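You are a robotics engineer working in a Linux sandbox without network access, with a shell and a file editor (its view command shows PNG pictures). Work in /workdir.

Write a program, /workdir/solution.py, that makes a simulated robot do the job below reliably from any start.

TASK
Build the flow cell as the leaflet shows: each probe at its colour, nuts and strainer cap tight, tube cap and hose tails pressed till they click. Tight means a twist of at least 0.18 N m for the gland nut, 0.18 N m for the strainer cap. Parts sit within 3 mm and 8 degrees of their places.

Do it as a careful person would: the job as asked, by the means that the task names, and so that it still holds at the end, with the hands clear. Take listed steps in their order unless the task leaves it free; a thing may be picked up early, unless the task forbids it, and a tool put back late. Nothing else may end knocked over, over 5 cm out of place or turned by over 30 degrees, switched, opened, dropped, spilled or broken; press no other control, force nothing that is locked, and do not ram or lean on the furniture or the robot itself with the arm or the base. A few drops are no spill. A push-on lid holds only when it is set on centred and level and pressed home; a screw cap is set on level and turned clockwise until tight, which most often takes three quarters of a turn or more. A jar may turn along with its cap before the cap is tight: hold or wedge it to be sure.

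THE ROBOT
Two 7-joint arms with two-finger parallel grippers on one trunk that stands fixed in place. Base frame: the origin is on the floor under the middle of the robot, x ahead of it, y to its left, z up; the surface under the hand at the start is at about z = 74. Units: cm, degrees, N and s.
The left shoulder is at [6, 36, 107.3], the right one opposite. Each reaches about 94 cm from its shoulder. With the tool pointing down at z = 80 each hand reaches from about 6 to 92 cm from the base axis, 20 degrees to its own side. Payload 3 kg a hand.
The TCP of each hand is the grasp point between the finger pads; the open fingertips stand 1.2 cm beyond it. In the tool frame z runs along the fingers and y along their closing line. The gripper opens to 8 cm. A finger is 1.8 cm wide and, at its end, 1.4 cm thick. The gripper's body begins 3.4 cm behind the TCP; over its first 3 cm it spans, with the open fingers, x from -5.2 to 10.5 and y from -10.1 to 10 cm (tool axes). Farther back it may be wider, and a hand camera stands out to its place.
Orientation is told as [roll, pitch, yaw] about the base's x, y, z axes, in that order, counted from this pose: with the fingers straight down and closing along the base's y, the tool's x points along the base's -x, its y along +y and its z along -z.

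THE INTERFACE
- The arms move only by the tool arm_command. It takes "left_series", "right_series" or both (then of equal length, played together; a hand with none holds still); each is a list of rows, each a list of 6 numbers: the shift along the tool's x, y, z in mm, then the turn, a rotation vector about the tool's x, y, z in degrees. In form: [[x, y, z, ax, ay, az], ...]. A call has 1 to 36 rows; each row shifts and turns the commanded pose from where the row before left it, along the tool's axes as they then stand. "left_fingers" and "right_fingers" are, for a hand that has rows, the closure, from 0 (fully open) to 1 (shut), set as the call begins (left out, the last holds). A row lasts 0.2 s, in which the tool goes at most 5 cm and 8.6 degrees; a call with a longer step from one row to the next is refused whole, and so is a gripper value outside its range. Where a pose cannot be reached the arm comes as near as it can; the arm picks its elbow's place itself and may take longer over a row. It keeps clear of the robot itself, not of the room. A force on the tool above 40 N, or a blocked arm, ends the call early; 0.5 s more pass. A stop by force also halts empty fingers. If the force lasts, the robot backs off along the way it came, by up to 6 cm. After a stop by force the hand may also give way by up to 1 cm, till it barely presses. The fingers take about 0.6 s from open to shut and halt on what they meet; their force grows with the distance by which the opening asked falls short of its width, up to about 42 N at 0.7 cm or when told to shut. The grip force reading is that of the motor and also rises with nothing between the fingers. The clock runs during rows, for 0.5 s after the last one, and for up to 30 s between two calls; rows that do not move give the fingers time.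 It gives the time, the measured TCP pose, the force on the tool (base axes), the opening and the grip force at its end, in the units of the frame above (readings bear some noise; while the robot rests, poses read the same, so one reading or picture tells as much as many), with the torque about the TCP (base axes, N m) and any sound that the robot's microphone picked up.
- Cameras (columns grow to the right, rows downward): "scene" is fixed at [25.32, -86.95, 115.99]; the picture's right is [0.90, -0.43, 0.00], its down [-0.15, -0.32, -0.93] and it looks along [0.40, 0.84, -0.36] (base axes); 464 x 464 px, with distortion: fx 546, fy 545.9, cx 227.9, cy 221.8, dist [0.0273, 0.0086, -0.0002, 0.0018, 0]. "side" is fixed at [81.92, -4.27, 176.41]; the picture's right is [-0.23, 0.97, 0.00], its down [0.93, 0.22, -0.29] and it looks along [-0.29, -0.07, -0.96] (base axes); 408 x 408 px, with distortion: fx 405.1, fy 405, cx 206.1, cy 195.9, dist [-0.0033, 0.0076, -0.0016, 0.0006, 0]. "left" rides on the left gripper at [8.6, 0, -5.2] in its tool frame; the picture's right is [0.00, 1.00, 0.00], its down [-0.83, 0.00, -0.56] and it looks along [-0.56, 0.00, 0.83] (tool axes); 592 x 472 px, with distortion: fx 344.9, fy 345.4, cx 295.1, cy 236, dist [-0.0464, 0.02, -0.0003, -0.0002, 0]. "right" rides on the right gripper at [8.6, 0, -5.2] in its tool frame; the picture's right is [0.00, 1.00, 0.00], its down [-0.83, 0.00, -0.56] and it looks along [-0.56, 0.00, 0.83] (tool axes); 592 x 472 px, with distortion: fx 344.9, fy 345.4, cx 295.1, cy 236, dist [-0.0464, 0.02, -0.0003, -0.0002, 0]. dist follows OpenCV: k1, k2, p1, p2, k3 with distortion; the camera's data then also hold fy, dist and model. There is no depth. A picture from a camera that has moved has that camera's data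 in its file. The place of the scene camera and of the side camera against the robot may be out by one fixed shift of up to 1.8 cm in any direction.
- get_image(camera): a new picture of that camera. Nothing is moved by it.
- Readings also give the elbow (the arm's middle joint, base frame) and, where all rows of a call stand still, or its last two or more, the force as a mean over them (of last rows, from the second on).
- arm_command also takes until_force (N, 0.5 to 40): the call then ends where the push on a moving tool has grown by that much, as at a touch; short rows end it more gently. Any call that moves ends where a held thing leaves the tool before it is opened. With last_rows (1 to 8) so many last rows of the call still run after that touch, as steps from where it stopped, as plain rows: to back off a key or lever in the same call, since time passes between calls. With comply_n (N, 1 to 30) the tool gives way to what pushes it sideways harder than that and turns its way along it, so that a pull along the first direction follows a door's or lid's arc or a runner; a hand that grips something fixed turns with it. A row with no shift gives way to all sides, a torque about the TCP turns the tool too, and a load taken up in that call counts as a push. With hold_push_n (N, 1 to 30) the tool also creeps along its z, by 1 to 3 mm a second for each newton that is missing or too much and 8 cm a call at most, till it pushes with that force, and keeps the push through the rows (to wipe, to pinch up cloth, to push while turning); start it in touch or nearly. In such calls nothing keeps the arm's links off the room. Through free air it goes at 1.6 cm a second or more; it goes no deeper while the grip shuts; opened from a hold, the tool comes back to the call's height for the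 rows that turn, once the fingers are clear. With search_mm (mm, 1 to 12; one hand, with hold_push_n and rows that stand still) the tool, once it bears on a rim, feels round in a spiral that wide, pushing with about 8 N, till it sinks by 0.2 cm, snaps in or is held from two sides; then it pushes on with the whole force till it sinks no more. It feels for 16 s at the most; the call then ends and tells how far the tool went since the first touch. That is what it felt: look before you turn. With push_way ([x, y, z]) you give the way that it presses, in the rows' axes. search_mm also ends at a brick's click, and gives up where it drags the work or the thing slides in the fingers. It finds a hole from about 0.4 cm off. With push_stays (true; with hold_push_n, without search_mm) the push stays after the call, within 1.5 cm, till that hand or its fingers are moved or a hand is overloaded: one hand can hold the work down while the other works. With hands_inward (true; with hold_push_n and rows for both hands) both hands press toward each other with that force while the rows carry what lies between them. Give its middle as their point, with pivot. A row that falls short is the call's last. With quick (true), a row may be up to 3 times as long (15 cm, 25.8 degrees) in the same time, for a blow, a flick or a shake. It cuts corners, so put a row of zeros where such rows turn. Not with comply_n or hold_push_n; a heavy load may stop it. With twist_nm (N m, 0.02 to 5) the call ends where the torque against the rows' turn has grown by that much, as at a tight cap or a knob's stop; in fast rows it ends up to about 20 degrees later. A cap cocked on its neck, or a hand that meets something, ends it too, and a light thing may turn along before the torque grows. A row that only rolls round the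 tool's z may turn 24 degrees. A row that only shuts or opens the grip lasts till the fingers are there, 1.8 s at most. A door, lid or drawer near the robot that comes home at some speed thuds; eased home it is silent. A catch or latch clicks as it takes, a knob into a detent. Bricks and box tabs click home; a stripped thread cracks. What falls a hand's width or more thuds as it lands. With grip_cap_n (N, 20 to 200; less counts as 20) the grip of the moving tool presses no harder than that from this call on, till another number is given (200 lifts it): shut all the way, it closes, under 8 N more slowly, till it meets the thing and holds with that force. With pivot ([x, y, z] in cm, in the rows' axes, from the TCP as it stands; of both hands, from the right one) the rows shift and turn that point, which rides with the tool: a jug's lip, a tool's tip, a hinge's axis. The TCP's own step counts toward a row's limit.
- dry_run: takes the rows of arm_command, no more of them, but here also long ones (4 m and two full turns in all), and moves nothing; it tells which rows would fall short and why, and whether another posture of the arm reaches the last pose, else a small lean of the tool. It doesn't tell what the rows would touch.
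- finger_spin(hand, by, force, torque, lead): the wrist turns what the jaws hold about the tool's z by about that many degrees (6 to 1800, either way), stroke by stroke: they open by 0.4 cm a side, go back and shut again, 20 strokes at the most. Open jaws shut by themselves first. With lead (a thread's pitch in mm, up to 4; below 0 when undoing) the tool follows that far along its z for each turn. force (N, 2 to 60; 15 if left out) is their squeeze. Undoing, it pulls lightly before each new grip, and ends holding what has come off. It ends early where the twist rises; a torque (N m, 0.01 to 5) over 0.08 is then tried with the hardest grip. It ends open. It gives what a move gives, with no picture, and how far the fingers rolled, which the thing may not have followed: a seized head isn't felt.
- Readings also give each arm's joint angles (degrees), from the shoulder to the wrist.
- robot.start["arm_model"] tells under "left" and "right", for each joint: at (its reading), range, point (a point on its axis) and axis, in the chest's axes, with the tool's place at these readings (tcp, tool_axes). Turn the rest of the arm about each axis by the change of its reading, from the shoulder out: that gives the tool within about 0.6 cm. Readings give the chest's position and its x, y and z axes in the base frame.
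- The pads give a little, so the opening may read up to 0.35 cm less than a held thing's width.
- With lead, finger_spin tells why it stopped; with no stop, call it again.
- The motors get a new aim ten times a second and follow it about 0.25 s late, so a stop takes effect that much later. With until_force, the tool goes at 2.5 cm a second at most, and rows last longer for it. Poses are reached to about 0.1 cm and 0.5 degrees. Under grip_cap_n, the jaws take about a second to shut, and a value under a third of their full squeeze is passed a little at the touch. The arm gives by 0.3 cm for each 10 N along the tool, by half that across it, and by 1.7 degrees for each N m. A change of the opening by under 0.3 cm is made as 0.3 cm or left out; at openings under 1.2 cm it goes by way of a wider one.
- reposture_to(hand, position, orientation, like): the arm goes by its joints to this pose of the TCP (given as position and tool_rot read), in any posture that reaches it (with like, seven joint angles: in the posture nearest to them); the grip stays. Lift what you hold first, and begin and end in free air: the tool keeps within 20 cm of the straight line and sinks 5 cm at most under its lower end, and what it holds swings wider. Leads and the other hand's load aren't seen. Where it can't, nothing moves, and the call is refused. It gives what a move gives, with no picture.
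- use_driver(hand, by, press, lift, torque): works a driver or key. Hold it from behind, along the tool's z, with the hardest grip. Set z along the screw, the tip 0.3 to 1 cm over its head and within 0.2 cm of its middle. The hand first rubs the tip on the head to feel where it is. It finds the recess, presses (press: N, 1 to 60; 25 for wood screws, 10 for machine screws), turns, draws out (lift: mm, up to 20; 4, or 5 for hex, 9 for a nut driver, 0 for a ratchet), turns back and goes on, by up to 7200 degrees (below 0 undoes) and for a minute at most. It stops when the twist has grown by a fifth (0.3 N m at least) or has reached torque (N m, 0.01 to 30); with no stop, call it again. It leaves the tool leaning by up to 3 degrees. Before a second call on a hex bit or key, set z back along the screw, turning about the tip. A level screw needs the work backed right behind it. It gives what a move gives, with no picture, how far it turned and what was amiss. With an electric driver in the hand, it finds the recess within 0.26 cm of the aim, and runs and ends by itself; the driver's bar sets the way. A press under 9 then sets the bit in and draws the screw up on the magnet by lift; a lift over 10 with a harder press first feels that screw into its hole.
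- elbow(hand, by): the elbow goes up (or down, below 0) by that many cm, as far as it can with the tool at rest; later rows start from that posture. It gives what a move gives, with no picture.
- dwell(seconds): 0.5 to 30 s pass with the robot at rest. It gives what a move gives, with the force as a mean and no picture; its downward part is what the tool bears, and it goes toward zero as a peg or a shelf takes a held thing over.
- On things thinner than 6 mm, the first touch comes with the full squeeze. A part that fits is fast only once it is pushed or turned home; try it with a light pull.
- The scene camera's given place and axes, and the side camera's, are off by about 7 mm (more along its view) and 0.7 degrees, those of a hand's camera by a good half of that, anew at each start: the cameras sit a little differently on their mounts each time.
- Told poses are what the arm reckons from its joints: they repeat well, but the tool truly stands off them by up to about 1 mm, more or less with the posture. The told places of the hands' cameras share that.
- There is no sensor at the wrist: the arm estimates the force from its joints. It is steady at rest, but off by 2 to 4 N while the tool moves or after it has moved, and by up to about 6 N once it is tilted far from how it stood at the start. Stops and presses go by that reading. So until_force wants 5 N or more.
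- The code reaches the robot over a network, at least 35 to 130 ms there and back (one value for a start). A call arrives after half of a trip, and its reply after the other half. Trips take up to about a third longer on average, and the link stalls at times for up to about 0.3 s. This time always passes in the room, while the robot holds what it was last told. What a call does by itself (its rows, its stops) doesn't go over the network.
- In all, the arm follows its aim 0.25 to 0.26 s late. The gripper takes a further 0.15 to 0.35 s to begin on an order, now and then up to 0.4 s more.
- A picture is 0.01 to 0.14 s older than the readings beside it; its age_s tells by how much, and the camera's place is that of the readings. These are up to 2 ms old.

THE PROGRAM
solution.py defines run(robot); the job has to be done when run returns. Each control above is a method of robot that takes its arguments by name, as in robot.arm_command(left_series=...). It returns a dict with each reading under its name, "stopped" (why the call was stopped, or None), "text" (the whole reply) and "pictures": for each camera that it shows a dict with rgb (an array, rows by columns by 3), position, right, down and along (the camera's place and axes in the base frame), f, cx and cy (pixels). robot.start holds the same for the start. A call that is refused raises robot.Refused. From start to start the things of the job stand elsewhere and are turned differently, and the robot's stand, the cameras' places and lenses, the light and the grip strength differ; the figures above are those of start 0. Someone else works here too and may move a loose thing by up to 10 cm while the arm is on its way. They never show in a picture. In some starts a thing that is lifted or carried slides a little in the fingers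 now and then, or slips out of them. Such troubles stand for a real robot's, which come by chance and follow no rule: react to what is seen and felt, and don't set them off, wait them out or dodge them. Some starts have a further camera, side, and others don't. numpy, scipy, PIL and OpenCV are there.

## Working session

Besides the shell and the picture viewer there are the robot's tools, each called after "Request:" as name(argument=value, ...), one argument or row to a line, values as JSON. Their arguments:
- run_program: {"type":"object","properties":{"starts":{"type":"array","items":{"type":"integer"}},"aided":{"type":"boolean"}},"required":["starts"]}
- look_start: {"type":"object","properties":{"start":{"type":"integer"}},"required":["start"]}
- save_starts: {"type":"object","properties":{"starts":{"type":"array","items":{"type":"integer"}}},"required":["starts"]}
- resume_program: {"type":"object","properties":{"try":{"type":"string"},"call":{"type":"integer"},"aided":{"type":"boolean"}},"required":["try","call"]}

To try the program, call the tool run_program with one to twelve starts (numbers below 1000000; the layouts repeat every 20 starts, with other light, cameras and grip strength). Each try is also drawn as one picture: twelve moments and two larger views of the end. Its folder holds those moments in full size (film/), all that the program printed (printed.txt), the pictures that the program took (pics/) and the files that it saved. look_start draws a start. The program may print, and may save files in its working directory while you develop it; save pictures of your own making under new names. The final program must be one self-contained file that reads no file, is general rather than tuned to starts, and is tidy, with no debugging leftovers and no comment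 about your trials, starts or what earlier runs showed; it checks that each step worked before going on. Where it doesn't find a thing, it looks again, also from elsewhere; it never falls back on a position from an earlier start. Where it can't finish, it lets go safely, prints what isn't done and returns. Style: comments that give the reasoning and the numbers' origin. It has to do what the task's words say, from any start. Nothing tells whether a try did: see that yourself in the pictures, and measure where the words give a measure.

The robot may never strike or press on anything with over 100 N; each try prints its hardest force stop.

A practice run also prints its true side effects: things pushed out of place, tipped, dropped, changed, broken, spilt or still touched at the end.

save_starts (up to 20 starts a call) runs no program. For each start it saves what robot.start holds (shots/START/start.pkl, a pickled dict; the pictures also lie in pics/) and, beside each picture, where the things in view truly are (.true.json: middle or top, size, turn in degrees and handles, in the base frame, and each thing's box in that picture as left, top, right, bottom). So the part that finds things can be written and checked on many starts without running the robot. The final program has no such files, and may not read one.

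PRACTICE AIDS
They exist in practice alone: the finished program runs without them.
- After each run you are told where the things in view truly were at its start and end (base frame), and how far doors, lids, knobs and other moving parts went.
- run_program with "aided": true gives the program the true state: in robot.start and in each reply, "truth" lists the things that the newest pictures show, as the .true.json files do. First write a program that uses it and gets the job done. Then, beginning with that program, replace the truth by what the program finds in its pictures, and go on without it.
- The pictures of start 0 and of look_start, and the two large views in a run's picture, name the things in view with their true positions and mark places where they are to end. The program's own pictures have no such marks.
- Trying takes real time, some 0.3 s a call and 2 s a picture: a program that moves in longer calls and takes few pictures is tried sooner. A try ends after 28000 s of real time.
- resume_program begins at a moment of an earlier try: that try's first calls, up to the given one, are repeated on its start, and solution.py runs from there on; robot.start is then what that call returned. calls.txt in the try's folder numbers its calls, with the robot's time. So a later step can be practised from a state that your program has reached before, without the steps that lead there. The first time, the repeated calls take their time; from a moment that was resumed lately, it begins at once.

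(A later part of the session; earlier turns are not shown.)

```bash
cd /workdir; cat src/45_close.py src/50_map.py src/60_arm.py
```

```text
def relocate(views, part):
    """A loose part measured from close by, or None if it is no longer there like that."""
    shifts = grid(spaced(-1.2, 1.2, 0.1), spaced(-1.2, 1.2, 0.1), [0])
    tried = []
    for heading in (0, -10, 10, -20, 20) if part.lying else (0,):
        turned = part.carried(frame(part.middle, turn(Z, heading)) @ frame(-part.middle))
        scores = sweep(views, part.outline, turned.pose, shifts, 0.08)
        tried.append((scores.max(), turned.carried(frame(shifts[scores.argmax()]))))
    part = max(tried, key=lambda pair: pair[0])[1]
    leeway = (0.3, 0.3, 0.12, 4, 4) if part.lying else (0.3, 0.3, 0.05, 1, 1)
    part = refit(views, part, leeway, (6, 4, 3, 2))
    return part if plausible(views, part) else None


def refit_held(view, held):
    """A part measured in the fingers, in the tool frame.

    The pads leave it free only to slide and to swing in their own plane. A slide along the
    line of sight hardly shows in one picture, so it is taken to slide the way it hangs.
    """
    pivot = held.at(np.clip((0.5 * Z - held.at(0)) @ held.axis, 0, held.kind.length))
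    down = -view.tool[2, :3]
    # The pads shade the part's sides, so a strip of 0.25 beside each is left out.
    view = copy(view)
    view.gap -= 0.5
    view.set_mount(view.mount)

    def slid(v):
        return frame(pivot + v[0] * down + v[1] * np.cross(Y, down) + v[2] * Y, turn(Y, v[3])) @ frame(-pivot) @ held.pose

    def outline(eye):
        # Against the bench the white cap may be the darker of the two.
        return [("either" if held.kind is LID else mark, *edge) for mark, *edge in held.outline(eye)]

    def fitted(slide, swing):
        leeway = (0.3, 0.02, 0.02, 1) if held.kind.stubby else (0.3, 0.03 + 0.1 * abs(held.axis[0]), 0.02, 3)
        fit = fit_pose([view], outline, lambda v: view.tool @ slid(v), (slide, 0, 0, swing), leeway, (6, 4, 3, 2))
        return held.placed(slid(fit.values), fit)

    slides, swings = spaced(-0.8, 2.0, 0.05), spaced(-30, 30, 10 if held.kind.stubby else 3)
    scores = np.array([sweep([view], outline, view.tool @ slid((0, 0, 0, swing)), -slides[:, None] * Z, 0.06)
                       for swing in swings])
    swing, slide = np.unravel_index(scores.argmax(), scores.shape)
    # The plainer explanation stands unless the next one is clearly better.
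    best = fitted(0, 0)
    for other in (fitted(slides[scores[len(swings) // 2].argmax()], 0), fitted(slides[slide], swings[swing])):
        if other.fit.evidence > best.fit.evidence + 0.1 * best.fit.seen:
            best = other
    return best if best.fit.share > 0.35 else held


def find_in_port(views, part, depth):
    """A part at its place in a port, or up to depth above it; None if it is not there."""
    shifts = grid([0], [0], spaced(-0.2, depth, 0.1))
    scores = sweep(views, part.outline, part.pose, shifts, 0.08)
    fits = [refit(views, part.placed(raised(part.pose, rise)), (0.04, 0.04, 0.3, 1.5, 1.5), (6, 4, 3, 2))
            for rise in (0, shifts[scores.argmax(), 2])]
    return max((fit for fit in fits if plausible(views, fit)), key=lambda fit: fit.fit.evidence, default=None)


def refit_block(views, block, near):
    """The block fitted to its edges within 9 cm of a place on it, where the camera errs alike."""
    def outline(eye):
        (mark, points, normals), = block_outline(eye, 0.3)
        keep = np.linalg.norm(points - near, axis=1) < 9
        return [(mark, points[keep], normals[keep])]

    def pose_of(v):
        return block @ frame(near) @ flat(*v) @ frame(-np.array(near))

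    fit = fit_pose(views, outline, pose_of, np.zeros(3), (0.3, 0.3, 0.4), (10, 6, 4, 3, 2))
    return pose_of(fit.values), fit


# ------------------------------------------------------- what is on the bench

def corners(low, high):
    return grid(*zip(low, high)).astype(float)


def prism(pose, x, y, half_x, half_y, top, radius=0.0):
    """An obstacle: a rounded rectangle, solid from its top down.

    A hand that is clear of such shapes can always rise straight up and come straight down.
    """
    return (*moved(pose, (x, y, 0))[:2], *pose[:2, 0], half_x, half_y, radius, top)


def part_prisms(part):
    level, steep = norm(part.axis[:2]), abs(part.axis[2])
    prisms = []
    for low, high, radius, _ in part.kind.drums:
        pose = flat(*part.at((low + high) / 2)[:2], bearing(part.axis))
        half, top = level * (high - low) / 2, max(part.at(low)[2], part.at(high)[2]) + level * radius
        prisms.append(prism(pose, 0, 0, half, 0, top, radius) if steep > 0.7
                      else prism(pose, 0, 0, half + steep * radius, radius, top))
    return prisms


def distances(points, prisms):
    """How far each point lies beside each prism."""
    x, y, cos, sin, half_x, half_y, radius, _ = prisms.T
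    x, y = points[:, :1] - x, points[:, 1:2] - y
    return np.maximum(np.hypot(np.maximum(abs(x * cos + y * sin) - half_x, 0),
                               np.maximum(abs(y * cos - x * sin) - half_y, 0)) - radius, 0)


def room(points, margins, prisms):
    """The least clearance of the points, in units of their margins (sideways, upward)."""
    middle = points.mean(0, keepdims=True)
    prisms = prisms[(distances(middle, prisms)[0] < np.linalg.norm((points - middle)[:, :2], axis=1).max() + 3)
                    & (prisms[:, -1] > points[:, 2].min() - 1.5)]
    above = np.maximum(points[:, 2:] - prisms[:, -1], 0)
    return float(np.hypot(distances(points, prisms) / margins[0], above / margins[1]).min(initial=3.0))


@dataclass
class Bench:
    block: np.ndarray = None
    leaflet: np.ndarray = None
    trays: dict = field(default_factory=dict)
    loose: list = field(default_factory=list)
    fitted: dict = field(default_factory=dict)     # the part in each seat

    @staticmethod
    def covers(point):
        return 36 < point[0] < 92 and abs(point[1]) < 72

    def floor_at(self, point):
        """The height of whatever a part would rest on here."""
        x, y, _ = moved(inverse(self.block), point)
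        if abs(x) < PLATE[0] and abs(y) < PLATE[1]:
            return BAR[1][2] if BAR[0][1] < y < BAR[1][1] else PLATE[2]
        on_tray = any((abs(moved(inverse(tray), point)[:2]) < TRAY[:2]).all() for tray in self.trays.values())
        return TRAY_FLOOR if on_tray else TABLE

    def open_area(self, view, on_block=False):
        """Where a picture can show a loose part: the leaflet and the labels have parts' colours."""
        area = view.free.copy()
        behind = LEAFLET[[1, 3]] * (1, 1, 0) + TABLE * Z
        view.paint(area, moved(self.leaflet, np.vstack([LEAFLET, behind])), 0)
        if not on_block:
            view.paint(area, moved(self.block, corners((*-PLATE[:2], TABLE), PLATE)), 0)
            view.paint(area, moved(self.block, corners(BAR[0], (*BAR[1][:2], 79.8))), 0)
        for part in self.fitted.values():
            view.paint(area, part.skin(None, 0.2), 0)
        return area

    def move_block(self, pose):
        self.fitted = {seat: part.carried(pose @ inverse(self.block)) for seat, part in self.fitted.items()}
        self.block = pose

    def forget(self, part):
        same = [other for other in self.loose if other.kind is part.kind]
        self.loose.remove(min(same, key=lambda other: norm(other.middle - part.middle)))

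    def obstacles(self):
        prisms = [prism(np.eye(4), 0, 0, 200, 200, TABLE)]
        if self.block is not None:
            prisms += [prism(self.block, 0, 0, *PLATE), prism(self.block, 0, 1, 14.1, 2.4, BAR[1][2])]
            prisms += [prism(self.block, x, y, 0, 0, top, outer) for (x, y, top), _, outer in PORTS.values()]
        if self.leaflet is not None:
            # A stair of ten steps covers the slope; a ledge holds the leaflet's foot.
            for up in np.arange(10)[:, None] / 10 * LEAFLET_UP:
                prisms.append(prism(self.leaflet, up[0] + 8, 0, 8, LEAFLET_HALF + 0.5,
                                    LEAFLET[0, 2] + up[2] + LEAFLET_UP[2] / 10))
            prisms.append(prism(self.leaflet, 0, 0, 1.5, LEAFLET_HALF + 0.5, TABLE + 1))
        for side, tray in self.trays.items():
            prisms.append(prism(tray, 0, 0, *TRAY[:2], TRAY_FLOOR))
            for k in (1, -1):
                prisms += [prism(tray, k * (TRAY[0] - 0.15), 0, 0.15, *TRAY[1:]),
                           prism(tray, 0, k * (TRAY[1] - 0.15), TRAY[0], 0.15, TRAY[2])]
            prisms += [prism(tray, x, y, 0, 0, top, outer) for x, y, top, _, outer in HOLDERS[side]]
        for part in (*self.loose, *self.fitted.values()):
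            prisms += part_prisms(part)
        return np.float32(prisms)


# ------------------------------------------------------------ hands and arms

CARRY = 87.3          # whatever travels stays above this: the finished cell is 86 high
GIVE = 0.015          # cm by which the arm yields sideways to a newton


@lru_cache(4096)
def tool_axes(yaw, lean):
    """The fingers always close along a level line. A positive lean raises the camera's side."""
    return turn(Z, yaw) @ turn(Y, lean) @ FINGERS_DOWN


def yaw_and_lean(tool):
    return np.degrees([np.arctan2(-tool[0, 1], tool[1, 1]), np.arctan2(tool[2, 0], -tool[2, 2])])


def overhang(lean):
    """How far the lowest corner of a finger (1.2 long, 1.8 wide) is below the TCP."""
    return 1.2 * np.cos(np.radians(lean)) + 0.9 * abs(np.sin(np.radians(lean)))


def shell(low, high, step):
    """Points on the faces of a box."""
    points = grid(*(spaced(a, b, step) for a, b in zip(low, high)))
    return points[((points == low) | (points == high)).any(1)]


def hand_body():
    """The hand without its fingers, in the tool frame; the housing thickens toward the wrist."""
    housing = shell((-2.1, -10.2, -10), (2.1, 10.2, -3.4), 1.05)
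    housing[:, 0] *= 1 + 0.08 * (-3.4 - housing[:, 2])
    wrist = [ring(z * Z, 4.6, 1, 1.5)[0] for z in spaced(-26, -10, 2)]
    return np.vstack([housing, *wrist,
                      shell((-5.2, -1.6, -8), (-2.7, 1.6, -4), 0.8),        # box opposite the camera
                      shell((7.5, -1.7, -8), (10.9, 1.7, -4.6), 0.85),      # camera
                      shell((2.5, -1.2, -9.5), (7.5, 1.2, -7.3), 1.2)])     # its strut


HAND_BODY = hand_body()
WRIST_BALL = 6.5 * unit(shell((-1, -1, -1), (1, 1, 1), 0.4))


@lru_cache(64)
def finger_points(gap):
    """A finger is 1.45 thick at its tip and 3 at its root."""
    finger = shell((-0.9, 0, -3.3), (0.9, 1.45, 1.2), 0.45)
    finger[:, 1] = gap / 2 + finger[:, 1] * (1 + 0.24 * (1.2 - finger[:, 2]))
    return np.vstack([finger, finger * (1, -1, 1)])


def endwise(held):
    """Whether the pads bear on a held part's ends; otherwise they bear on its sides."""
    return abs(held.axis[1]) > 0.7


def contact(held, margin=0.0):
    """The width of a held part between the pads, and the length along which they touch it."""
    if endwise(held):
        return held.kind.length, 2 * held.kind.drums[0][2]
    heights = np.arange(0.025, held.kind.length, 0.05)
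    x, _, z = (held.at(0) + heights[:, None] * held.axis).T
    heights = heights[(abs(x) < 0.9 + margin) & (z > -0.65 - margin) & (z < 1.2 + margin)]
    radii = np.array([max(radius for low, high, radius, _ in held.kind.drums if low <= height <= high)
                      for height in heights] + [0])
    return 2 * radii.max(), 0.05 * np.sum(radii[:-1] == radii.max())


def viewpoint(point, distance, yaw, lean):
    """The tool pose that has a point at this distance, a little above the picture's middle."""
    axes = tool_axes(yaw, lean)
    return frame(point - axes @ moved(TOLD_MOUNT, distance * unit((0, -0.1, 1))), axes)


class Arm:
    """One arm: its readings, its motions and its camera."""

    def __init__(self, robot, name, readings):
        self.robot, self.name, self.side, self.readings = robot, name, SIDE[name], readings
        self.shoulder = np.array([6, 36 * self.side, 107.3])
        self.home = frame((54, 54 * self.side, 101), tool_axes(0, 0))
        self.home_joints = self.read("joint angles")
        self.mount = TOLD_MOUNT
        self.offset = np.zeros(3)    # makes both arms agree on where the block is
        self.bias = np.zeros(3)      # of the position reading against the camera's exact place
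        self.aim = self.pose         # the commanded pose, to which all rows are added
        self.held = None             # the part in the fingers, in the tool frame
        self.held_gap = 0.0
        self.heard = ""
        self.mishaps = []            # poses in which something went wrong

    def read(self, what):
        return np.array(self.readings[f"{self.name}_{what}"], float)

    @property
    def pose(self):
        axes = Rotation.from_euler("xyz", self.read("tool_rot"), degrees=True).as_matrix() @ FINGERS_DOWN
        return frame(self.read("position") - self.bias + self.offset, axes)

    @property
    def gap(self):
        return float(self.read("finger_gap"))

    @property
    def parked(self):
        return norm((self.aim - self.home)[:3, 3]) < 2

    def posture(self, tool):
        """With the elbow up: the wrist centre, its distance from the shoulder, its roll and its bend.

        From arm_model: upper arm 32.7, forearm 39.3; the wrist centre lies 20.7 behind the TCP
        and 8.8 to the side of the tool's axis from which the forearm comes.
        """
        pointing = tool[:3, 2]
        hub = wrist = tool[:3, 3] - 20.7 * pointing
        for _ in range(3):
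            span = norm(wrist - self.shoulder)
            line = (wrist - self.shoulder) / span
            droop = np.arccos(min(1, (39.3 ** 2 + span ** 2 - 32.7 ** 2) / (2 * 39.3 * span)))
            forearm = np.cos(droop) * line - np.sin(droop) * unit(Z - line[2] * line)
            out = unit(forearm - (forearm @ pointing) * pointing)
            wrist = hub - 8.8 * out
        roll = np.degrees(np.arctan2(-out @ tool[:3, 1], -out @ tool[:3, 0]))
        bend = angle_between(forearm, pointing) * np.sign(out[:2] @ line[:2])
        return wrist, norm(wrist - self.shoulder), wrapped(self.side * roll + 45) - 45, bend

    def strain(self, tool):
        """What a pose costs the arm; infinite if it, or the way down to it, is out of reach.

        The arm is straight at 72; joint 7 rolls from -209 to 119; a nearly straight wrist
        makes the joints whirl; and the other hand waits beyond y = 30. A pose like one
        that has failed costs more, so that the next attempt is made another way.
        """
        cost = 1.5 * sum(norm((tool - pose)[:2, 3]) < 3 and norm((tool - pose)[:3, :3]) < 0.8
                         for pose in self.mishaps)
        for pose in (tool, raised(tool, max(0, 95 - tool[2, 3]))):
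            _, span, roll, bend = self.posture(pose)
            if span > 70.7 or bend < 14 or not -195 < roll < 105 or self.side * pose[1, 3] < -30:
                return np.inf
            cost += max(0, span - 66) / 8 + max(0, 30 - bend) / 24 + abs(roll + 20) / 400
        return cost + 0.5 * self.parked

    def within_reach(self, tool):
        """The pose, drawn toward the shoulder as far as need be."""
        while self.posture(tool)[1] > 70.7:
            tool = shifted(tool, unit((self.shoulder - tool[:3, 3]) * (1, 1, 0)))
        return tool

    def unwrapped_yaw(self, tool):
        """The tool's yaw counted so that going from one to another keeps joint 7 in its range."""
        yaw = yaw_and_lean(tool)[0]
        about = bearing(tool[:3, 3] - self.shoulder) + self.side * self.posture(tool)[2]
        return about + wrapped(yaw - about)

    def send(self, rows, gap=None, **options):
        """Plays rows; returns why they were stopped, if they were."""
        if gap is not None:
            options[f"{self.name}_fingers"] = float(np.clip(1 - gap / 8, 0, 1))
        for first in range(0, len(rows), 36):
            series = np.array(rows[first:first + 36], float).tolist()
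            reply = self.robot.arm_command(**{f"{self.name}_series": series}, **options)
            self.readings.update(reply)
            self.heard += str(reply.get("heard", ""))
            stopped = reply["stopped"] or ("out of reach" if "out of reach" in reply["text"] else None)
            if stopped:
                self.aim = self.pose
                break
        if self.held and self.gap < self.held_gap - 0.45:
            name, self.held = self.held.kind.name, None
            raise Failed(f"the {name} slipped out of the {self.name} hand", near=self.aim[:3, 3])
        return stopped

    def follow(self, poses, step=4.6, still=0, **options):
        rows = []
        for pose in poses:
            shift = pose[:3, 3] - self.aim[:3, 3]
            spin = Rotation.from_matrix(self.aim[:3, :3].T @ pose[:3, :3]).as_rotvec(degrees=True)
            count = int(max(norm(shift) / step, norm(spin) / 8.5)) + 1
            rows += [[*(10 * shift / count @ self.aim[:3, :3] @ turn(spin, k / count)), *spin / count]
                     for k in range(count)]
            self.aim = pose
        return self.send(rows + [[0] * 6] * still, **options)

    def go(self, *poses, **options):
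        """A move through free air."""
        stopped = self.follow(poses, **options)
        if stopped == "out of reach":
            stopped = self.follow(poses[-1:], **options)
        if stopped:
            self.follow([], still=2)     # time for emptied fingers to shut, so that a slip shows
            raise Failed(f"the {self.name} hand was stopped on its way ({stopped})", near=self.aim[:3, 3])

    def lifted(self, tool, prisms):
        """The pose raised until the hand and its load are above all things and clear of the leaflet."""
        points = [HAND_BODY, finger_points(2.0)] + ([self.held.skin()] if self.held else [])
        points = moved(tool, np.vstack(points))
        rise = max(0, CARRY - points[:, 2].min())
        while room(points + rise * Z, (1.5, 1.0), prisms) < 1:
            rise += 1
        return raised(tool, rise)

    def travel(self, goal, prisms, **options):
        """Straight up, over, and straight down; a goal close by is approached directly."""
        ends = [(*self.lifted(pose, prisms)[:3, 3], self.unwrapped_yaw(pose), yaw_and_lean(pose)[1])
                for pose in (self.aim, goal)]
        change = np.subtract(*ends)
        if norm(goal[:2, 3] - self.aim[:2, 3]) > 2 or norm(change[3:]) > 12:
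            count = int(max(norm(change[:3]) / 4.2, norm(change[3:]) / 8.3)) + 2
            way = [self.lifted(frame(point[:3], tool_axes(*point[3:])), prisms)
                   for point in np.linspace(*ends, count)]
            way[1:-1] = [self.lifted(self.within_reach(pose), prisms) for pose in way[1:-1]]
            if way[0][2, 3] > self.aim[2, 3] + 0.3:
                self.go(way[0])
            if way[-1][2, 3] < goal[2, 3] + 0.3:
                return self.go(*way[1:-1], goal, **options)
            self.go(*way[1:], gap=options.get("gap"))
        return self.go(goal, **options)

    def park(self, prisms):
        if self.parked:
            return
        self.travel(self.home, prisms)
        # Leaning poses can leave the elbow far round; from there the reach would not be as reckoned.
        joints = self.read("joint angles")
        if abs(joints[0]) > 100 or abs(joints[2]) > 70:
            self.readings.update(self.robot.reposture_to(
                hand=self.name, position=self.home[:3, 3].tolist(), orientation=[0, 0, 0],
                like=self.home_joints.tolist()))
            self.aim = self.pose

    def look(self):
        """A picture. Its camera's place has no noise, so it also tells where the tool really is."""
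        picture = self.robot.get_image(camera=self.name)["pictures"][self.name]
        view = View(picture, self.mount, self.gap, self.offset)
        self.bias = self.bias + 0.3 * (self.pose - view.tool)[:3, 3]
        self.aim = view.tool
        return view

    def grip(self, held):
        """Shuts the fingers; the opening tells whether the part is between them."""
        width = contact(held)[0]
        self.follow([], still=1, gap=0, grip_cap_n=20 if held.kind in DELICATE else 200)
        if self.gap > width + 0.2:
            self.follow([], still=3)
        # The pads give by up to 0.35.
        if not width - 0.35 < self.gap < width + 0.2:
            message = f"the fingers shut to {self.gap:.1f} cm, but the {held.kind.name} is {width:.1f} wide"
            self.release(max(width, self.gap) + 0.7)
            raise Failed(message, near=self.aim[:3, 3])
        self.held, self.held_gap = held, self.gap

    def release(self, gap):
        self.held = None
        self.follow([], still=1, gap=gap)

    def lower(self, goal, step, force=8):
        """A guarded move; returns how far short of the goal a touch ended it."""
        self.follow([goal], step, until_force=force)
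        return norm((self.aim - goal)[:3, 3])

    def feel_in(self):
        """Lets a part that bears on a rim feel its way into the opening."""
        self.follow([], still=3, hold_push_n=10, search_mm=3, push_way=(-self.aim[2, :3]).tolist())
        self.aim = self.pose

    def press(self):
        """Pushes down, some 4 N more at each step, until it clicks or nears the 40 N limit.

        The arm bends outward under the load. That would jam the part, so each step also
        gives way to the sideways force.
        """
        unloaded = self.read("ft_force")
        for _ in range(16):
            force = self.read("ft_force") - unloaded
            if self.clicked or force[2] > 33:
                break
            if self.follow([shifted(self.aim, GIVE * force * (1, 1, 0) - 0.2 * Z)], still=1):
                break
        self.follow([self.pose], still=1)

    @property
    def clicked(self):
        return "snap" in self.heard or "click" in self.heard

    def roll(self, degrees, step=24, lead=0.0, **options):
        """Rolls the tool, clockwise if positive, and advances it by lead for each turn."""
        count = int(abs(degrees) / step) + 1
        advance = lead * degrees / 360
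        self.aim = self.aim @ frame(advance * Z, turn(Z, degrees))
        return self.send([[0, 0, 10 * advance / count, 0, 0, degrees / count]] * count, **options)
```

```bash
cd /workdir; cat src/70_plan.py
```

```text
# ---------------------------------------------------------------- planning

@dataclass(eq=False)
class Seat:
    """Where a part belongs. The heights are those of its foot."""
    kind: Kind
    port: object
    entry: float              # it meets the opening
    let_go: float             # it rests by itself
    home: float               # it is tight or has clicked
    sunk: float = -1.0        # so much of it is then hidden
    mate: "Seat" = None       # the part that it goes on or into
    finish: str = ""          # "turn" or "click"
    visited: bool = False     # a part was lowered here, and nobody has looked since
    felt: bool = False        # a part was felt to go in
    done: bool = False

    def __str__(self):
        port = f"probe port {self.port + 1}" if isinstance(self.port, int) else f"the {self.port} port"
        return f"the {self.kind.name} at {port}"

    def place(self, bench, height):
        """The point at this height on the line along which the part goes in."""
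        if mate := bench.fitted.get(self.mate):
            return mate.at((height - mate.at(0)[2]) / mate.axis[2])
        return np.append(moved(bench.block, PORTS[self.port][0])[:2], height)

    def expected(self, bench):
        return Part(self.kind, frame(self.place(bench, self.home)), sunk=self.sunk)


def leaflet_steps(colours):
    """The seats in the leaflet's order; colours are those of the three probe ports' labels."""
    seals = [Seat(SEAL, port, 79.8, 79.1, 79.1, 0.75) for port in range(3)]
    probes = [Seat(PROBES[colours[seal.port]], seal.port, 80.7, 76.45, 76.45, 4.25, seal) for seal in seals]
    probes.sort(key=lambda seat: KINDS.index(seat.kind))
    # A nut is let go 0.3 above its thread: any lower, and the palm would meet the probe.
    nuts = [Seat(NUT, probe.port, 85.35, 79.6, 78.9, mate=probe, finish="turn") for probe in probes]
    screen = Seat(SCREEN, "strainer", 79.6, 75.8, 75.8, 3.85)
    tube = Seat(TUBE, "sight", 78.78, 75.8, 75.8, 3.05)
    return [*seals, *probes, *nuts,
            screen, Seat(CAP, "strainer", 81.2, 78.93, 78.45, mate=screen, finish="turn"),
            tube, Seat(FLOAT, "sight", 85.4, 84.75, 78.4, mate=tube),
            Seat(LID, "sight", 85.4, 84.7, 84.45, mate=tube, finish="click"),
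            *(Seat(TAIL, port, 77.2, 76.15, 76.0, 1.2, finish="click") for port in ("in", "out"))]


@dataclass
class Move:
    """A pose in which a hand takes a part or lets it go; the cost includes what has to follow."""
    cost: float = np.inf
    arm: Arm = None
    tool: np.ndarray = None
    gap: float = 0.0          # how wide the fingers stand open there
    held: Part = None
    part: Part = None


# A plain grasp in free space costs about 1; each further step makes a mishap likelier.
HANDOVER, PUT_STANDING, PUT_LYING, PUT_INVERTED, PUT_ANYHOW = 7, 7, 20, 30, 45
YAWS = tuple(range(-180, 180, 15))
LEANS = (0, -12, 12, -24, 24)
# Low over the bench the camera (at -27) or the box opposite it (at 48) comes down to the fingertips.
LOW_LEANS = (-27, 48)
HAND_SPAN = 15     # things farther than this from a part are clear of the hand that takes it
MEETING = np.array([56, 0, 99])     # where the hands meet; their cameras then clear the cell


def cheapest(*moves):
    return min(moves, key=lambda move: move.cost, default=Move())


def crowding(clearance):
    return clearance ** -2 if clearance > 0.35 else np.inf


def best_pose(arm, tools, width, prisms, bound=np.inf, asides=(0,)):
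    """The cheapest of these poses for fingers that open round something of this width."""
    best = Move(bound)
    for cost, tool in sorted(((arm.strain(tool), tool) for tool in tools), key=lambda pair: pair[0]):
        if cost + 0.5 >= best.cost:
            break
        body = np.vstack([moved(tool, HAND_BODY), arm.posture(tool)[0] + WRIST_BALL])
        cost += crowding(room(body, (0.9, 0.35), prisms))
        # Something tall between the camera and the fingers spoils the pictures.
        sight = np.linspace(moved(tool, 1.2 * Z), moved(tool, TOLD_MOUNT[:3, 3]), 10)[3:] + 1.5 * Z
        cost += 1.5 * max(0, 1 - room(sight, (0.8, 0.8), prisms))
        for aside, spare in [(aside, 1.2) for aside in asides] + [(0, 0.7)]:
            if cost + 0.25 < best.cost:
                pose, gap = tool @ frame(aside * Y), round(width + spare, 1) if width else 0.0
                total = cost + crowding(room(moved(pose, finger_points(gap)), (0.3, 0.03), prisms))
                best = cheapest(best, Move(total, arm, pose, gap))
    return best if best.arm else Move()


def hold(kind, angle, height, depth):
    """A part in the tool frame that is upright when the hand leans by this angle.

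    At this height on it, its axis crosses the tool's, depth beyond the TCP.
    """
    axis = turn(Y, -angle) @ -Z
    return Part(kind, along(depth * Z - height * axis, axis))


def top_hold(kind, angle, tips):
    """A hold from above, with the fingers' lowest corner at this height on the part."""
    return hold(kind, angle, tips + overhang(angle) - 0.5 * np.cos(np.radians(angle)), 0.5)


def hold_angle(held):
    """The lean at which a held part is upright; one held by its ends counts as lying."""
    return 90.0 if endwise(held) else float(np.degrees(np.arctan2(held.axis[0], -held.axis[2])))


def hold_cost(held):
    """A short contact is unsure, and so is one with a collar just beside the pads."""
    width, touched = contact(held)
    return 0.3 / touched ** 2 if touched > 0.34 and contact(held, 0.2)[0] == width else np.inf


def both_ways(part):
    return (part, part.reversed()) if part.kind.alike else (part,)


def carrying(held, height, point, yaw, lean):
    """The tool pose that brings this height on a held part to a point."""
    axes = tool_axes(yaw, lean)
    return frame(point - axes @ held.at(height), axes)


def grasps(part, floor):
    """The ways of taking a part: (cost, hold, yaws, lean). A lift keeps the tips off low things."""
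    kind = part.kind

    def depth(height, lean, lift):
        centre = part.at(height)[2]
        tips = max(floor + 0.15, centre - 0.9) + lift
        return (tips + overhang(lean) - centre) / np.cos(np.radians(lean))

    for lift in (0, 0.35, 0.7):
        if not part.lying:
            for lean in (*LEANS, 36, LOW_LEANS[1]):
                held = (top_hold(kind, lean, kind.tips + lift) if part.upright
                        else top_hold(kind, lean, 0.6 * kind.length + lift).reversed())
                yield 2 * lift + abs(lean) / 20, held, YAWS, lean
            continue
        # A stubby part is best taken aslant, so that it can be stood up; any other crosswise.
        heights = (kind.length / 2 + spaced(0, 0.7, 0.35) if kind.stubby
                   else (kind.across, 1, kind.length - 1))
        for angle, height in product((*range(-138, -41, 12), 63, *range(78, 139, 12)), heights):
            lean = angle - np.sign(angle) * angle_between(part.axis, Z)
            if LOW_LEANS[0] - 4 < lean < LOW_LEANS[1] + 4:
                held = hold(kind, angle, height, depth(height, lean, lift))
                cost = 2 * lift + abs(lean) / 40 + (not kind.stubby and height != kind.across)
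                # Pads that meet it askew turn it square as they close.
                for askew in (0, -12, 12, -24, 24):
                    yield cost + abs(askew) / 4, held, [bearing(part.axis) + 180 * (angle > 0) + askew], lean
        # Where a wall leaves no room beside it, it can be moved by its ends.
        for lean, way, askew in product(LEANS, (Y, -Y), (0, -12, 12)) if kind.length < 6 and lift < 0.5 else ():
            held = Part(kind, along(depth(kind.length / 2, lean, lift) * Z - kind.length / 2 * way, way))
            yield 4 * lift + abs(lean) / 20 + abs(askew) / 4, held, [bearing(part.axis) - 90 * way[1] + askew], lean


def rests(held):
    """The ways of putting a held part down: (cost, lean, its tilt when it has come to rest).

    It may be let go tilted by 0.6 of the angle at which it would tip over the other way.
    """
    if endwise(held):
        return [(PUT_LYING, 0, 90)]
    kind, ways = held.kind, []
    tipping = np.degrees(np.arctan2(kind.drums[0][2], kind.length / 2))
    inverted = PUT_STANDING if kind.alike else PUT_INVERTED if kind.stubby else np.inf
    for tilt, cost in ((0, PUT_STANDING), (90, PUT_LYING), (-90, PUT_LYING), (180, inverted)):
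        exact = wrapped(hold_angle(held) - tilt)
        lean = float(np.clip(exact, *LOW_LEANS))
        limit = min(30, 0.6 * (90 - tipping if tilt % 180 else tipping))
        lowest = (held.skin() @ tool_axes(0, lean)[2]).min()
        if cost < np.inf and abs(exact - lean) <= limit and lowest < 0.5 - overhang(lean):
            ways.append((cost + 2 * abs(exact - lean) / limit, lean, tilt))
    return sorted(ways) or [(PUT_ANYHOW, 0, np.copysign(90, hold_angle(held)))]


def meeting_pose(arm, spread):
    """The hands meet in a V of this angle, cameras outside; under 87 degrees they would touch."""
    return frame(MEETING, tool_axes(-90 * arm.side, -spread / 2))


class Planner:
    """Finds the next move for a seat's part; with no seat, for a part that is only in the way."""

    def __init__(self, arms, bench, seat=None):
        self.arms, self.bench, self.seat, self.prisms = arms, bench, seat, bench.obstacles()
        self.onward_costs = {}

    def seating(self, arm, held, yaws=YAWS):
        """Into its seat; a part that is held too low is let go some way short of it."""
        seat, best = self.seat, Move()
        held = min(both_ways(held), key=lambda part: abs(hold_angle(part)))
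        lean = hold_angle(held)
        for short in (0, 0.2, 0.4, 0.6) if abs(lean) < 32 else ():
            cost = 6 * short + abs(lean) / 20
            foot = seat.place(self.bench, seat.let_go + short * (seat.entry - seat.let_go))
            if cost + 0.5 < best.cost:
                tools = [carrying(held, 0, foot, yaw, lean) for yaw in yaws]
                move = best_pose(arm, tools, contact(held)[0], self.prisms, best.cost - cost)
                best = cheapest(best, replace(move, cost=move.cost + cost, held=held))
        return best

    def taking(self, giver, held):
        """Over to the other hand, which takes the part by its top, clear of the giver's fingers."""
        taker, = (arm for arm in self.arms if arm is not giver)
        best = Move()
        for part, angle in product(both_ways(held), LEANS):
            spread = (-hold_angle(part) - angle) % 360
            if not 87 <= spread <= 185 or endwise(part):
                continue
            giving, taking = meeting_pose(giver, spread), meeting_pose(taker, spread)
            for lift in spaced(0, 1, 0.125):
                new = top_hold(held.kind, angle, held.kind.tips + lift)
                tool = carrying(new, 0, moved(giving, part.at(0)), *yaw_and_lean(taking))
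                fingers = moved(inverse(tool) @ giving, finger_points(2.0))
                if fingers[abs(fingers[:, 0]) < 1.3, 2].min(initial=9) > 1.2 + 0.3:
                    cost = HANDOVER + hold_cost(new)
                    if cost + 1 < best.cost:
                        cost += self.seating(taker, new).cost
                        best = cheapest(best, Move(cost, taker, tool, contact(new)[0] + 1.4, new, part))
                    break
        return best

    def onward_cost(self, arm, held):
        """The cost of going on from this hold, by whichever way."""
        key = arm, held.pose[:3, 2:].round(1).tobytes()
        if key not in self.onward_costs:
            self.onward_costs[key] = self.onward(arm, held).cost
        return self.onward_costs[key]

    def onward(self, arm, held):
        """The seating or the handover that comes next, or a move with no arm to put the part down."""
        best = Move(rests(held)[0][0] + 4)
        if self.seat:
            best = cheapest(best, self.seating(arm, held))
        if self.seat and best.cost > HANDOVER:
            best = cheapest(best, self.taking(arm, held))
        return best

    def fetching(self, parts, arms, yaws=None):
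        """The best grasp of any of these parts."""
        best = Move()
        for part in (way for part in parts for way in (both_ways(part) if part.lying else [part])):
            prisms = np.vstack([self.prisms, np.float32(part_prisms(part))])
            ways = sorted(grasps(part, self.bench.floor_at(part.middle)), key=lambda way: way[0])
            for (cost, held, free_yaws, lean), arm in product(ways, arms):
                cost += hold_cost(held)
                least = cost + (HANDOVER if part.lying else 1)
                if least + 0.5 >= best.cost:
                    continue
                height = (0.5 * Z - held.at(0)) @ held.axis
                tools = [carrying(held, height, part.at(height), yaw, lean)
                         for yaw in (yaws if yaws and not part.lying else free_yaws)]
                move = best_pose(arm, tools, contact(held)[0], prisms, best.cost - least, (0, -0.35, 0.35))
                if move.arm:
                    cost += move.cost + self.onward_cost(arm, held)
                    best = cheapest(best, replace(move, cost=cost, held=held, part=part))
        return best

    def blockers(self, parts):
        """The loose parts round these, which cannot be taken; first those whose going would help."""
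        def distance(other):
            return min(norm((other.middle - part.middle)[:2]) for part in parts)

        def cost_without(other):
            bench = replace(self.bench, loose=[part for part in self.bench.loose if part is not other])
            cost = Planner(self.arms, bench, self.seat).fetching(parts, self.arms).cost
            return min(cost, 2 * PUT_ANYHOW) + distance(other) - other.middle[2]

        return sorted((other for other in self.bench.loose if other not in parts and distance(other) < HAND_SPAN),
                      key=cost_without)

    def shut_in(self, seats):
        """The loose parts for later seats that could hardly be taken once this seat is filled."""
        fitted = {**self.bench.fitted, self.seat: self.seat.expected(self.bench)}
        for part in self.bench.loose:
            if part.kind is not self.seat.kind and norm((part.middle - fitted[self.seat].middle)[:2]) < HAND_SPAN:
                seat = next(seat for seat in seats if seat.kind is part.kind and not seat.done)
                later = Planner(self.arms, replace(self.bench, loose=[part], fitted=fitted), seat)
                if later.fetching([part], self.arms).cost > PUT_LYING + 4:
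                    yield part

    def free_spots(self, count):
        """Places on the table or in a tray that are far from everything, and from each other."""
        spots = grid(spaced(48, 72, 3), spaced(-45, 45, 3), [0])
        spots[:, 2] = [self.bench.floor_at(spot) for spot in spots]
        apart = np.where(self.prisms[:, -1] > spots[:, 2:] + 0.05, distances(spots, self.prisms), 10).min(1)
        scores = np.where((apart > 4) & (spots[:, 2] <= TRAY_FLOOR), np.minimum(apart, 10), -np.inf)
        return spots[peaks(scores - abs(spots[:, 1]) / 15, spots, count, 14)]

    def setting_down(self, arm, held):
        """Onto the bench, so that the next grasp of it is a good one."""
        kind, best = held.kind, Move()
        for (_, lean, tilt), spot in product(rests(held), self.free_spots(5)):
            lowest = ((np.vstack([held.skin(), finger_points(2.0) + 0.1 * Z]) - held.middle)
                      @ tool_axes(0, lean)[2]).min()
            for yaws in np.split(np.array(YAWS), 4 if tilt % 180 else 1):
                tools = [carrying(held, kind.length / 2, spot - lowest * Z, yaw, lean) for yaw in yaws]
                move = best_pose(arm, tools, contact(held)[0], self.prisms, best.cost - 2)
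                if move.arm:
                    axis = (unit(held.carried(move.tool).axis * (1, 1, 0) + 1e-6 * X) if tilt % 180
                            else -Z if tilt and not kind.alike else Z)
                    middle = spot + (kind.radius if tilt % 180 else kind.length / 2) * Z
                    part = Part(kind, along(middle - kind.length / 2 * axis, axis))
                    ahead = min(self.fetching([part], self.arms).cost, 2 * PUT_INVERTED)
                    best = cheapest(best, replace(move, cost=move.cost + ahead, held=held, part=part))
        return best

    def turning(self, height):
        """The arm and the range of yaws for the longest free stroke round the seat's axis."""
        place, best = self.seat.place(self.bench, height), (0, None, 0, 0)
        for arm in self.arms:
            tools = sorted((frame(place, tool_axes(yaw, 0)) for yaw in range(-180, 180, 10)), key=arm.unwrapped_yaw)
            costs = [best_pose(arm, [tool], 2 * self.seat.kind.radius - 0.1, self.prisms).cost for tool in tools]
            for free, run in groupby(range(len(tools)), key=lambda k: costs[k] < 9):
                run = list(run)
                low, high = arm.unwrapped_yaw(tools[run[0]]), arm.unwrapped_yaw(tools[run[-1]])
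                worth = (high - low) / (4 + np.mean([costs[k] for k in run])) if free else 0
                best = max(best, (worth, arm, low, high), key=lambda entry: entry[0])
        return best[1:]

    def pressing(self):
        """Shut fingertips on top of the seat's part; a leaning hand touches with their lower edge."""
        top = self.seat.place(self.bench, self.bench.fitted[self.seat].at(self.seat.kind.length)[2] + 0.1)
        best = Move()
        for arm, lean in product(self.arms, LEANS):
            touch = np.array([-0.9 * np.sign(lean), 0, 1.2])
            tools = [frame(top - tool_axes(yaw, lean) @ touch, tool_axes(yaw, lean)) for yaw in YAWS]
            move = best_pose(arm, tools, 0, self.prisms, best.cost - abs(lean) / 8)
            best = cheapest(best, replace(move, cost=move.cost + abs(lean) / 8))
        return best

    def viewpoints(self, point, distance, count, leans):
        """An arm, and poses from which its camera sees a point from different sides."""
        def outlook(arm):
            tools = [viewpoint(point, distance, yaw, lean) for yaw in YAWS for lean in leans]
            costs = np.array([arm.strain(arm.lifted(tool, self.prisms)) for tool in tools])
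            sides = np.array([tool[:3, 1] for tool in tools])
            picked = peaks(-costs, sides, count, 1.2)     # a chord of 1.2 is some 75 degrees
            return sum(costs[picked]) + 10 * (count - len(picked)), arm, [tools[k] for k in picked]

        _, arm, tools = min(map(outlook, self.arms), key=lambda entry: entry[0])
        return arm, [arm.lifted(tool, self.prisms) for tool in sorted(tools, key=arm.unwrapped_yaw)]
```

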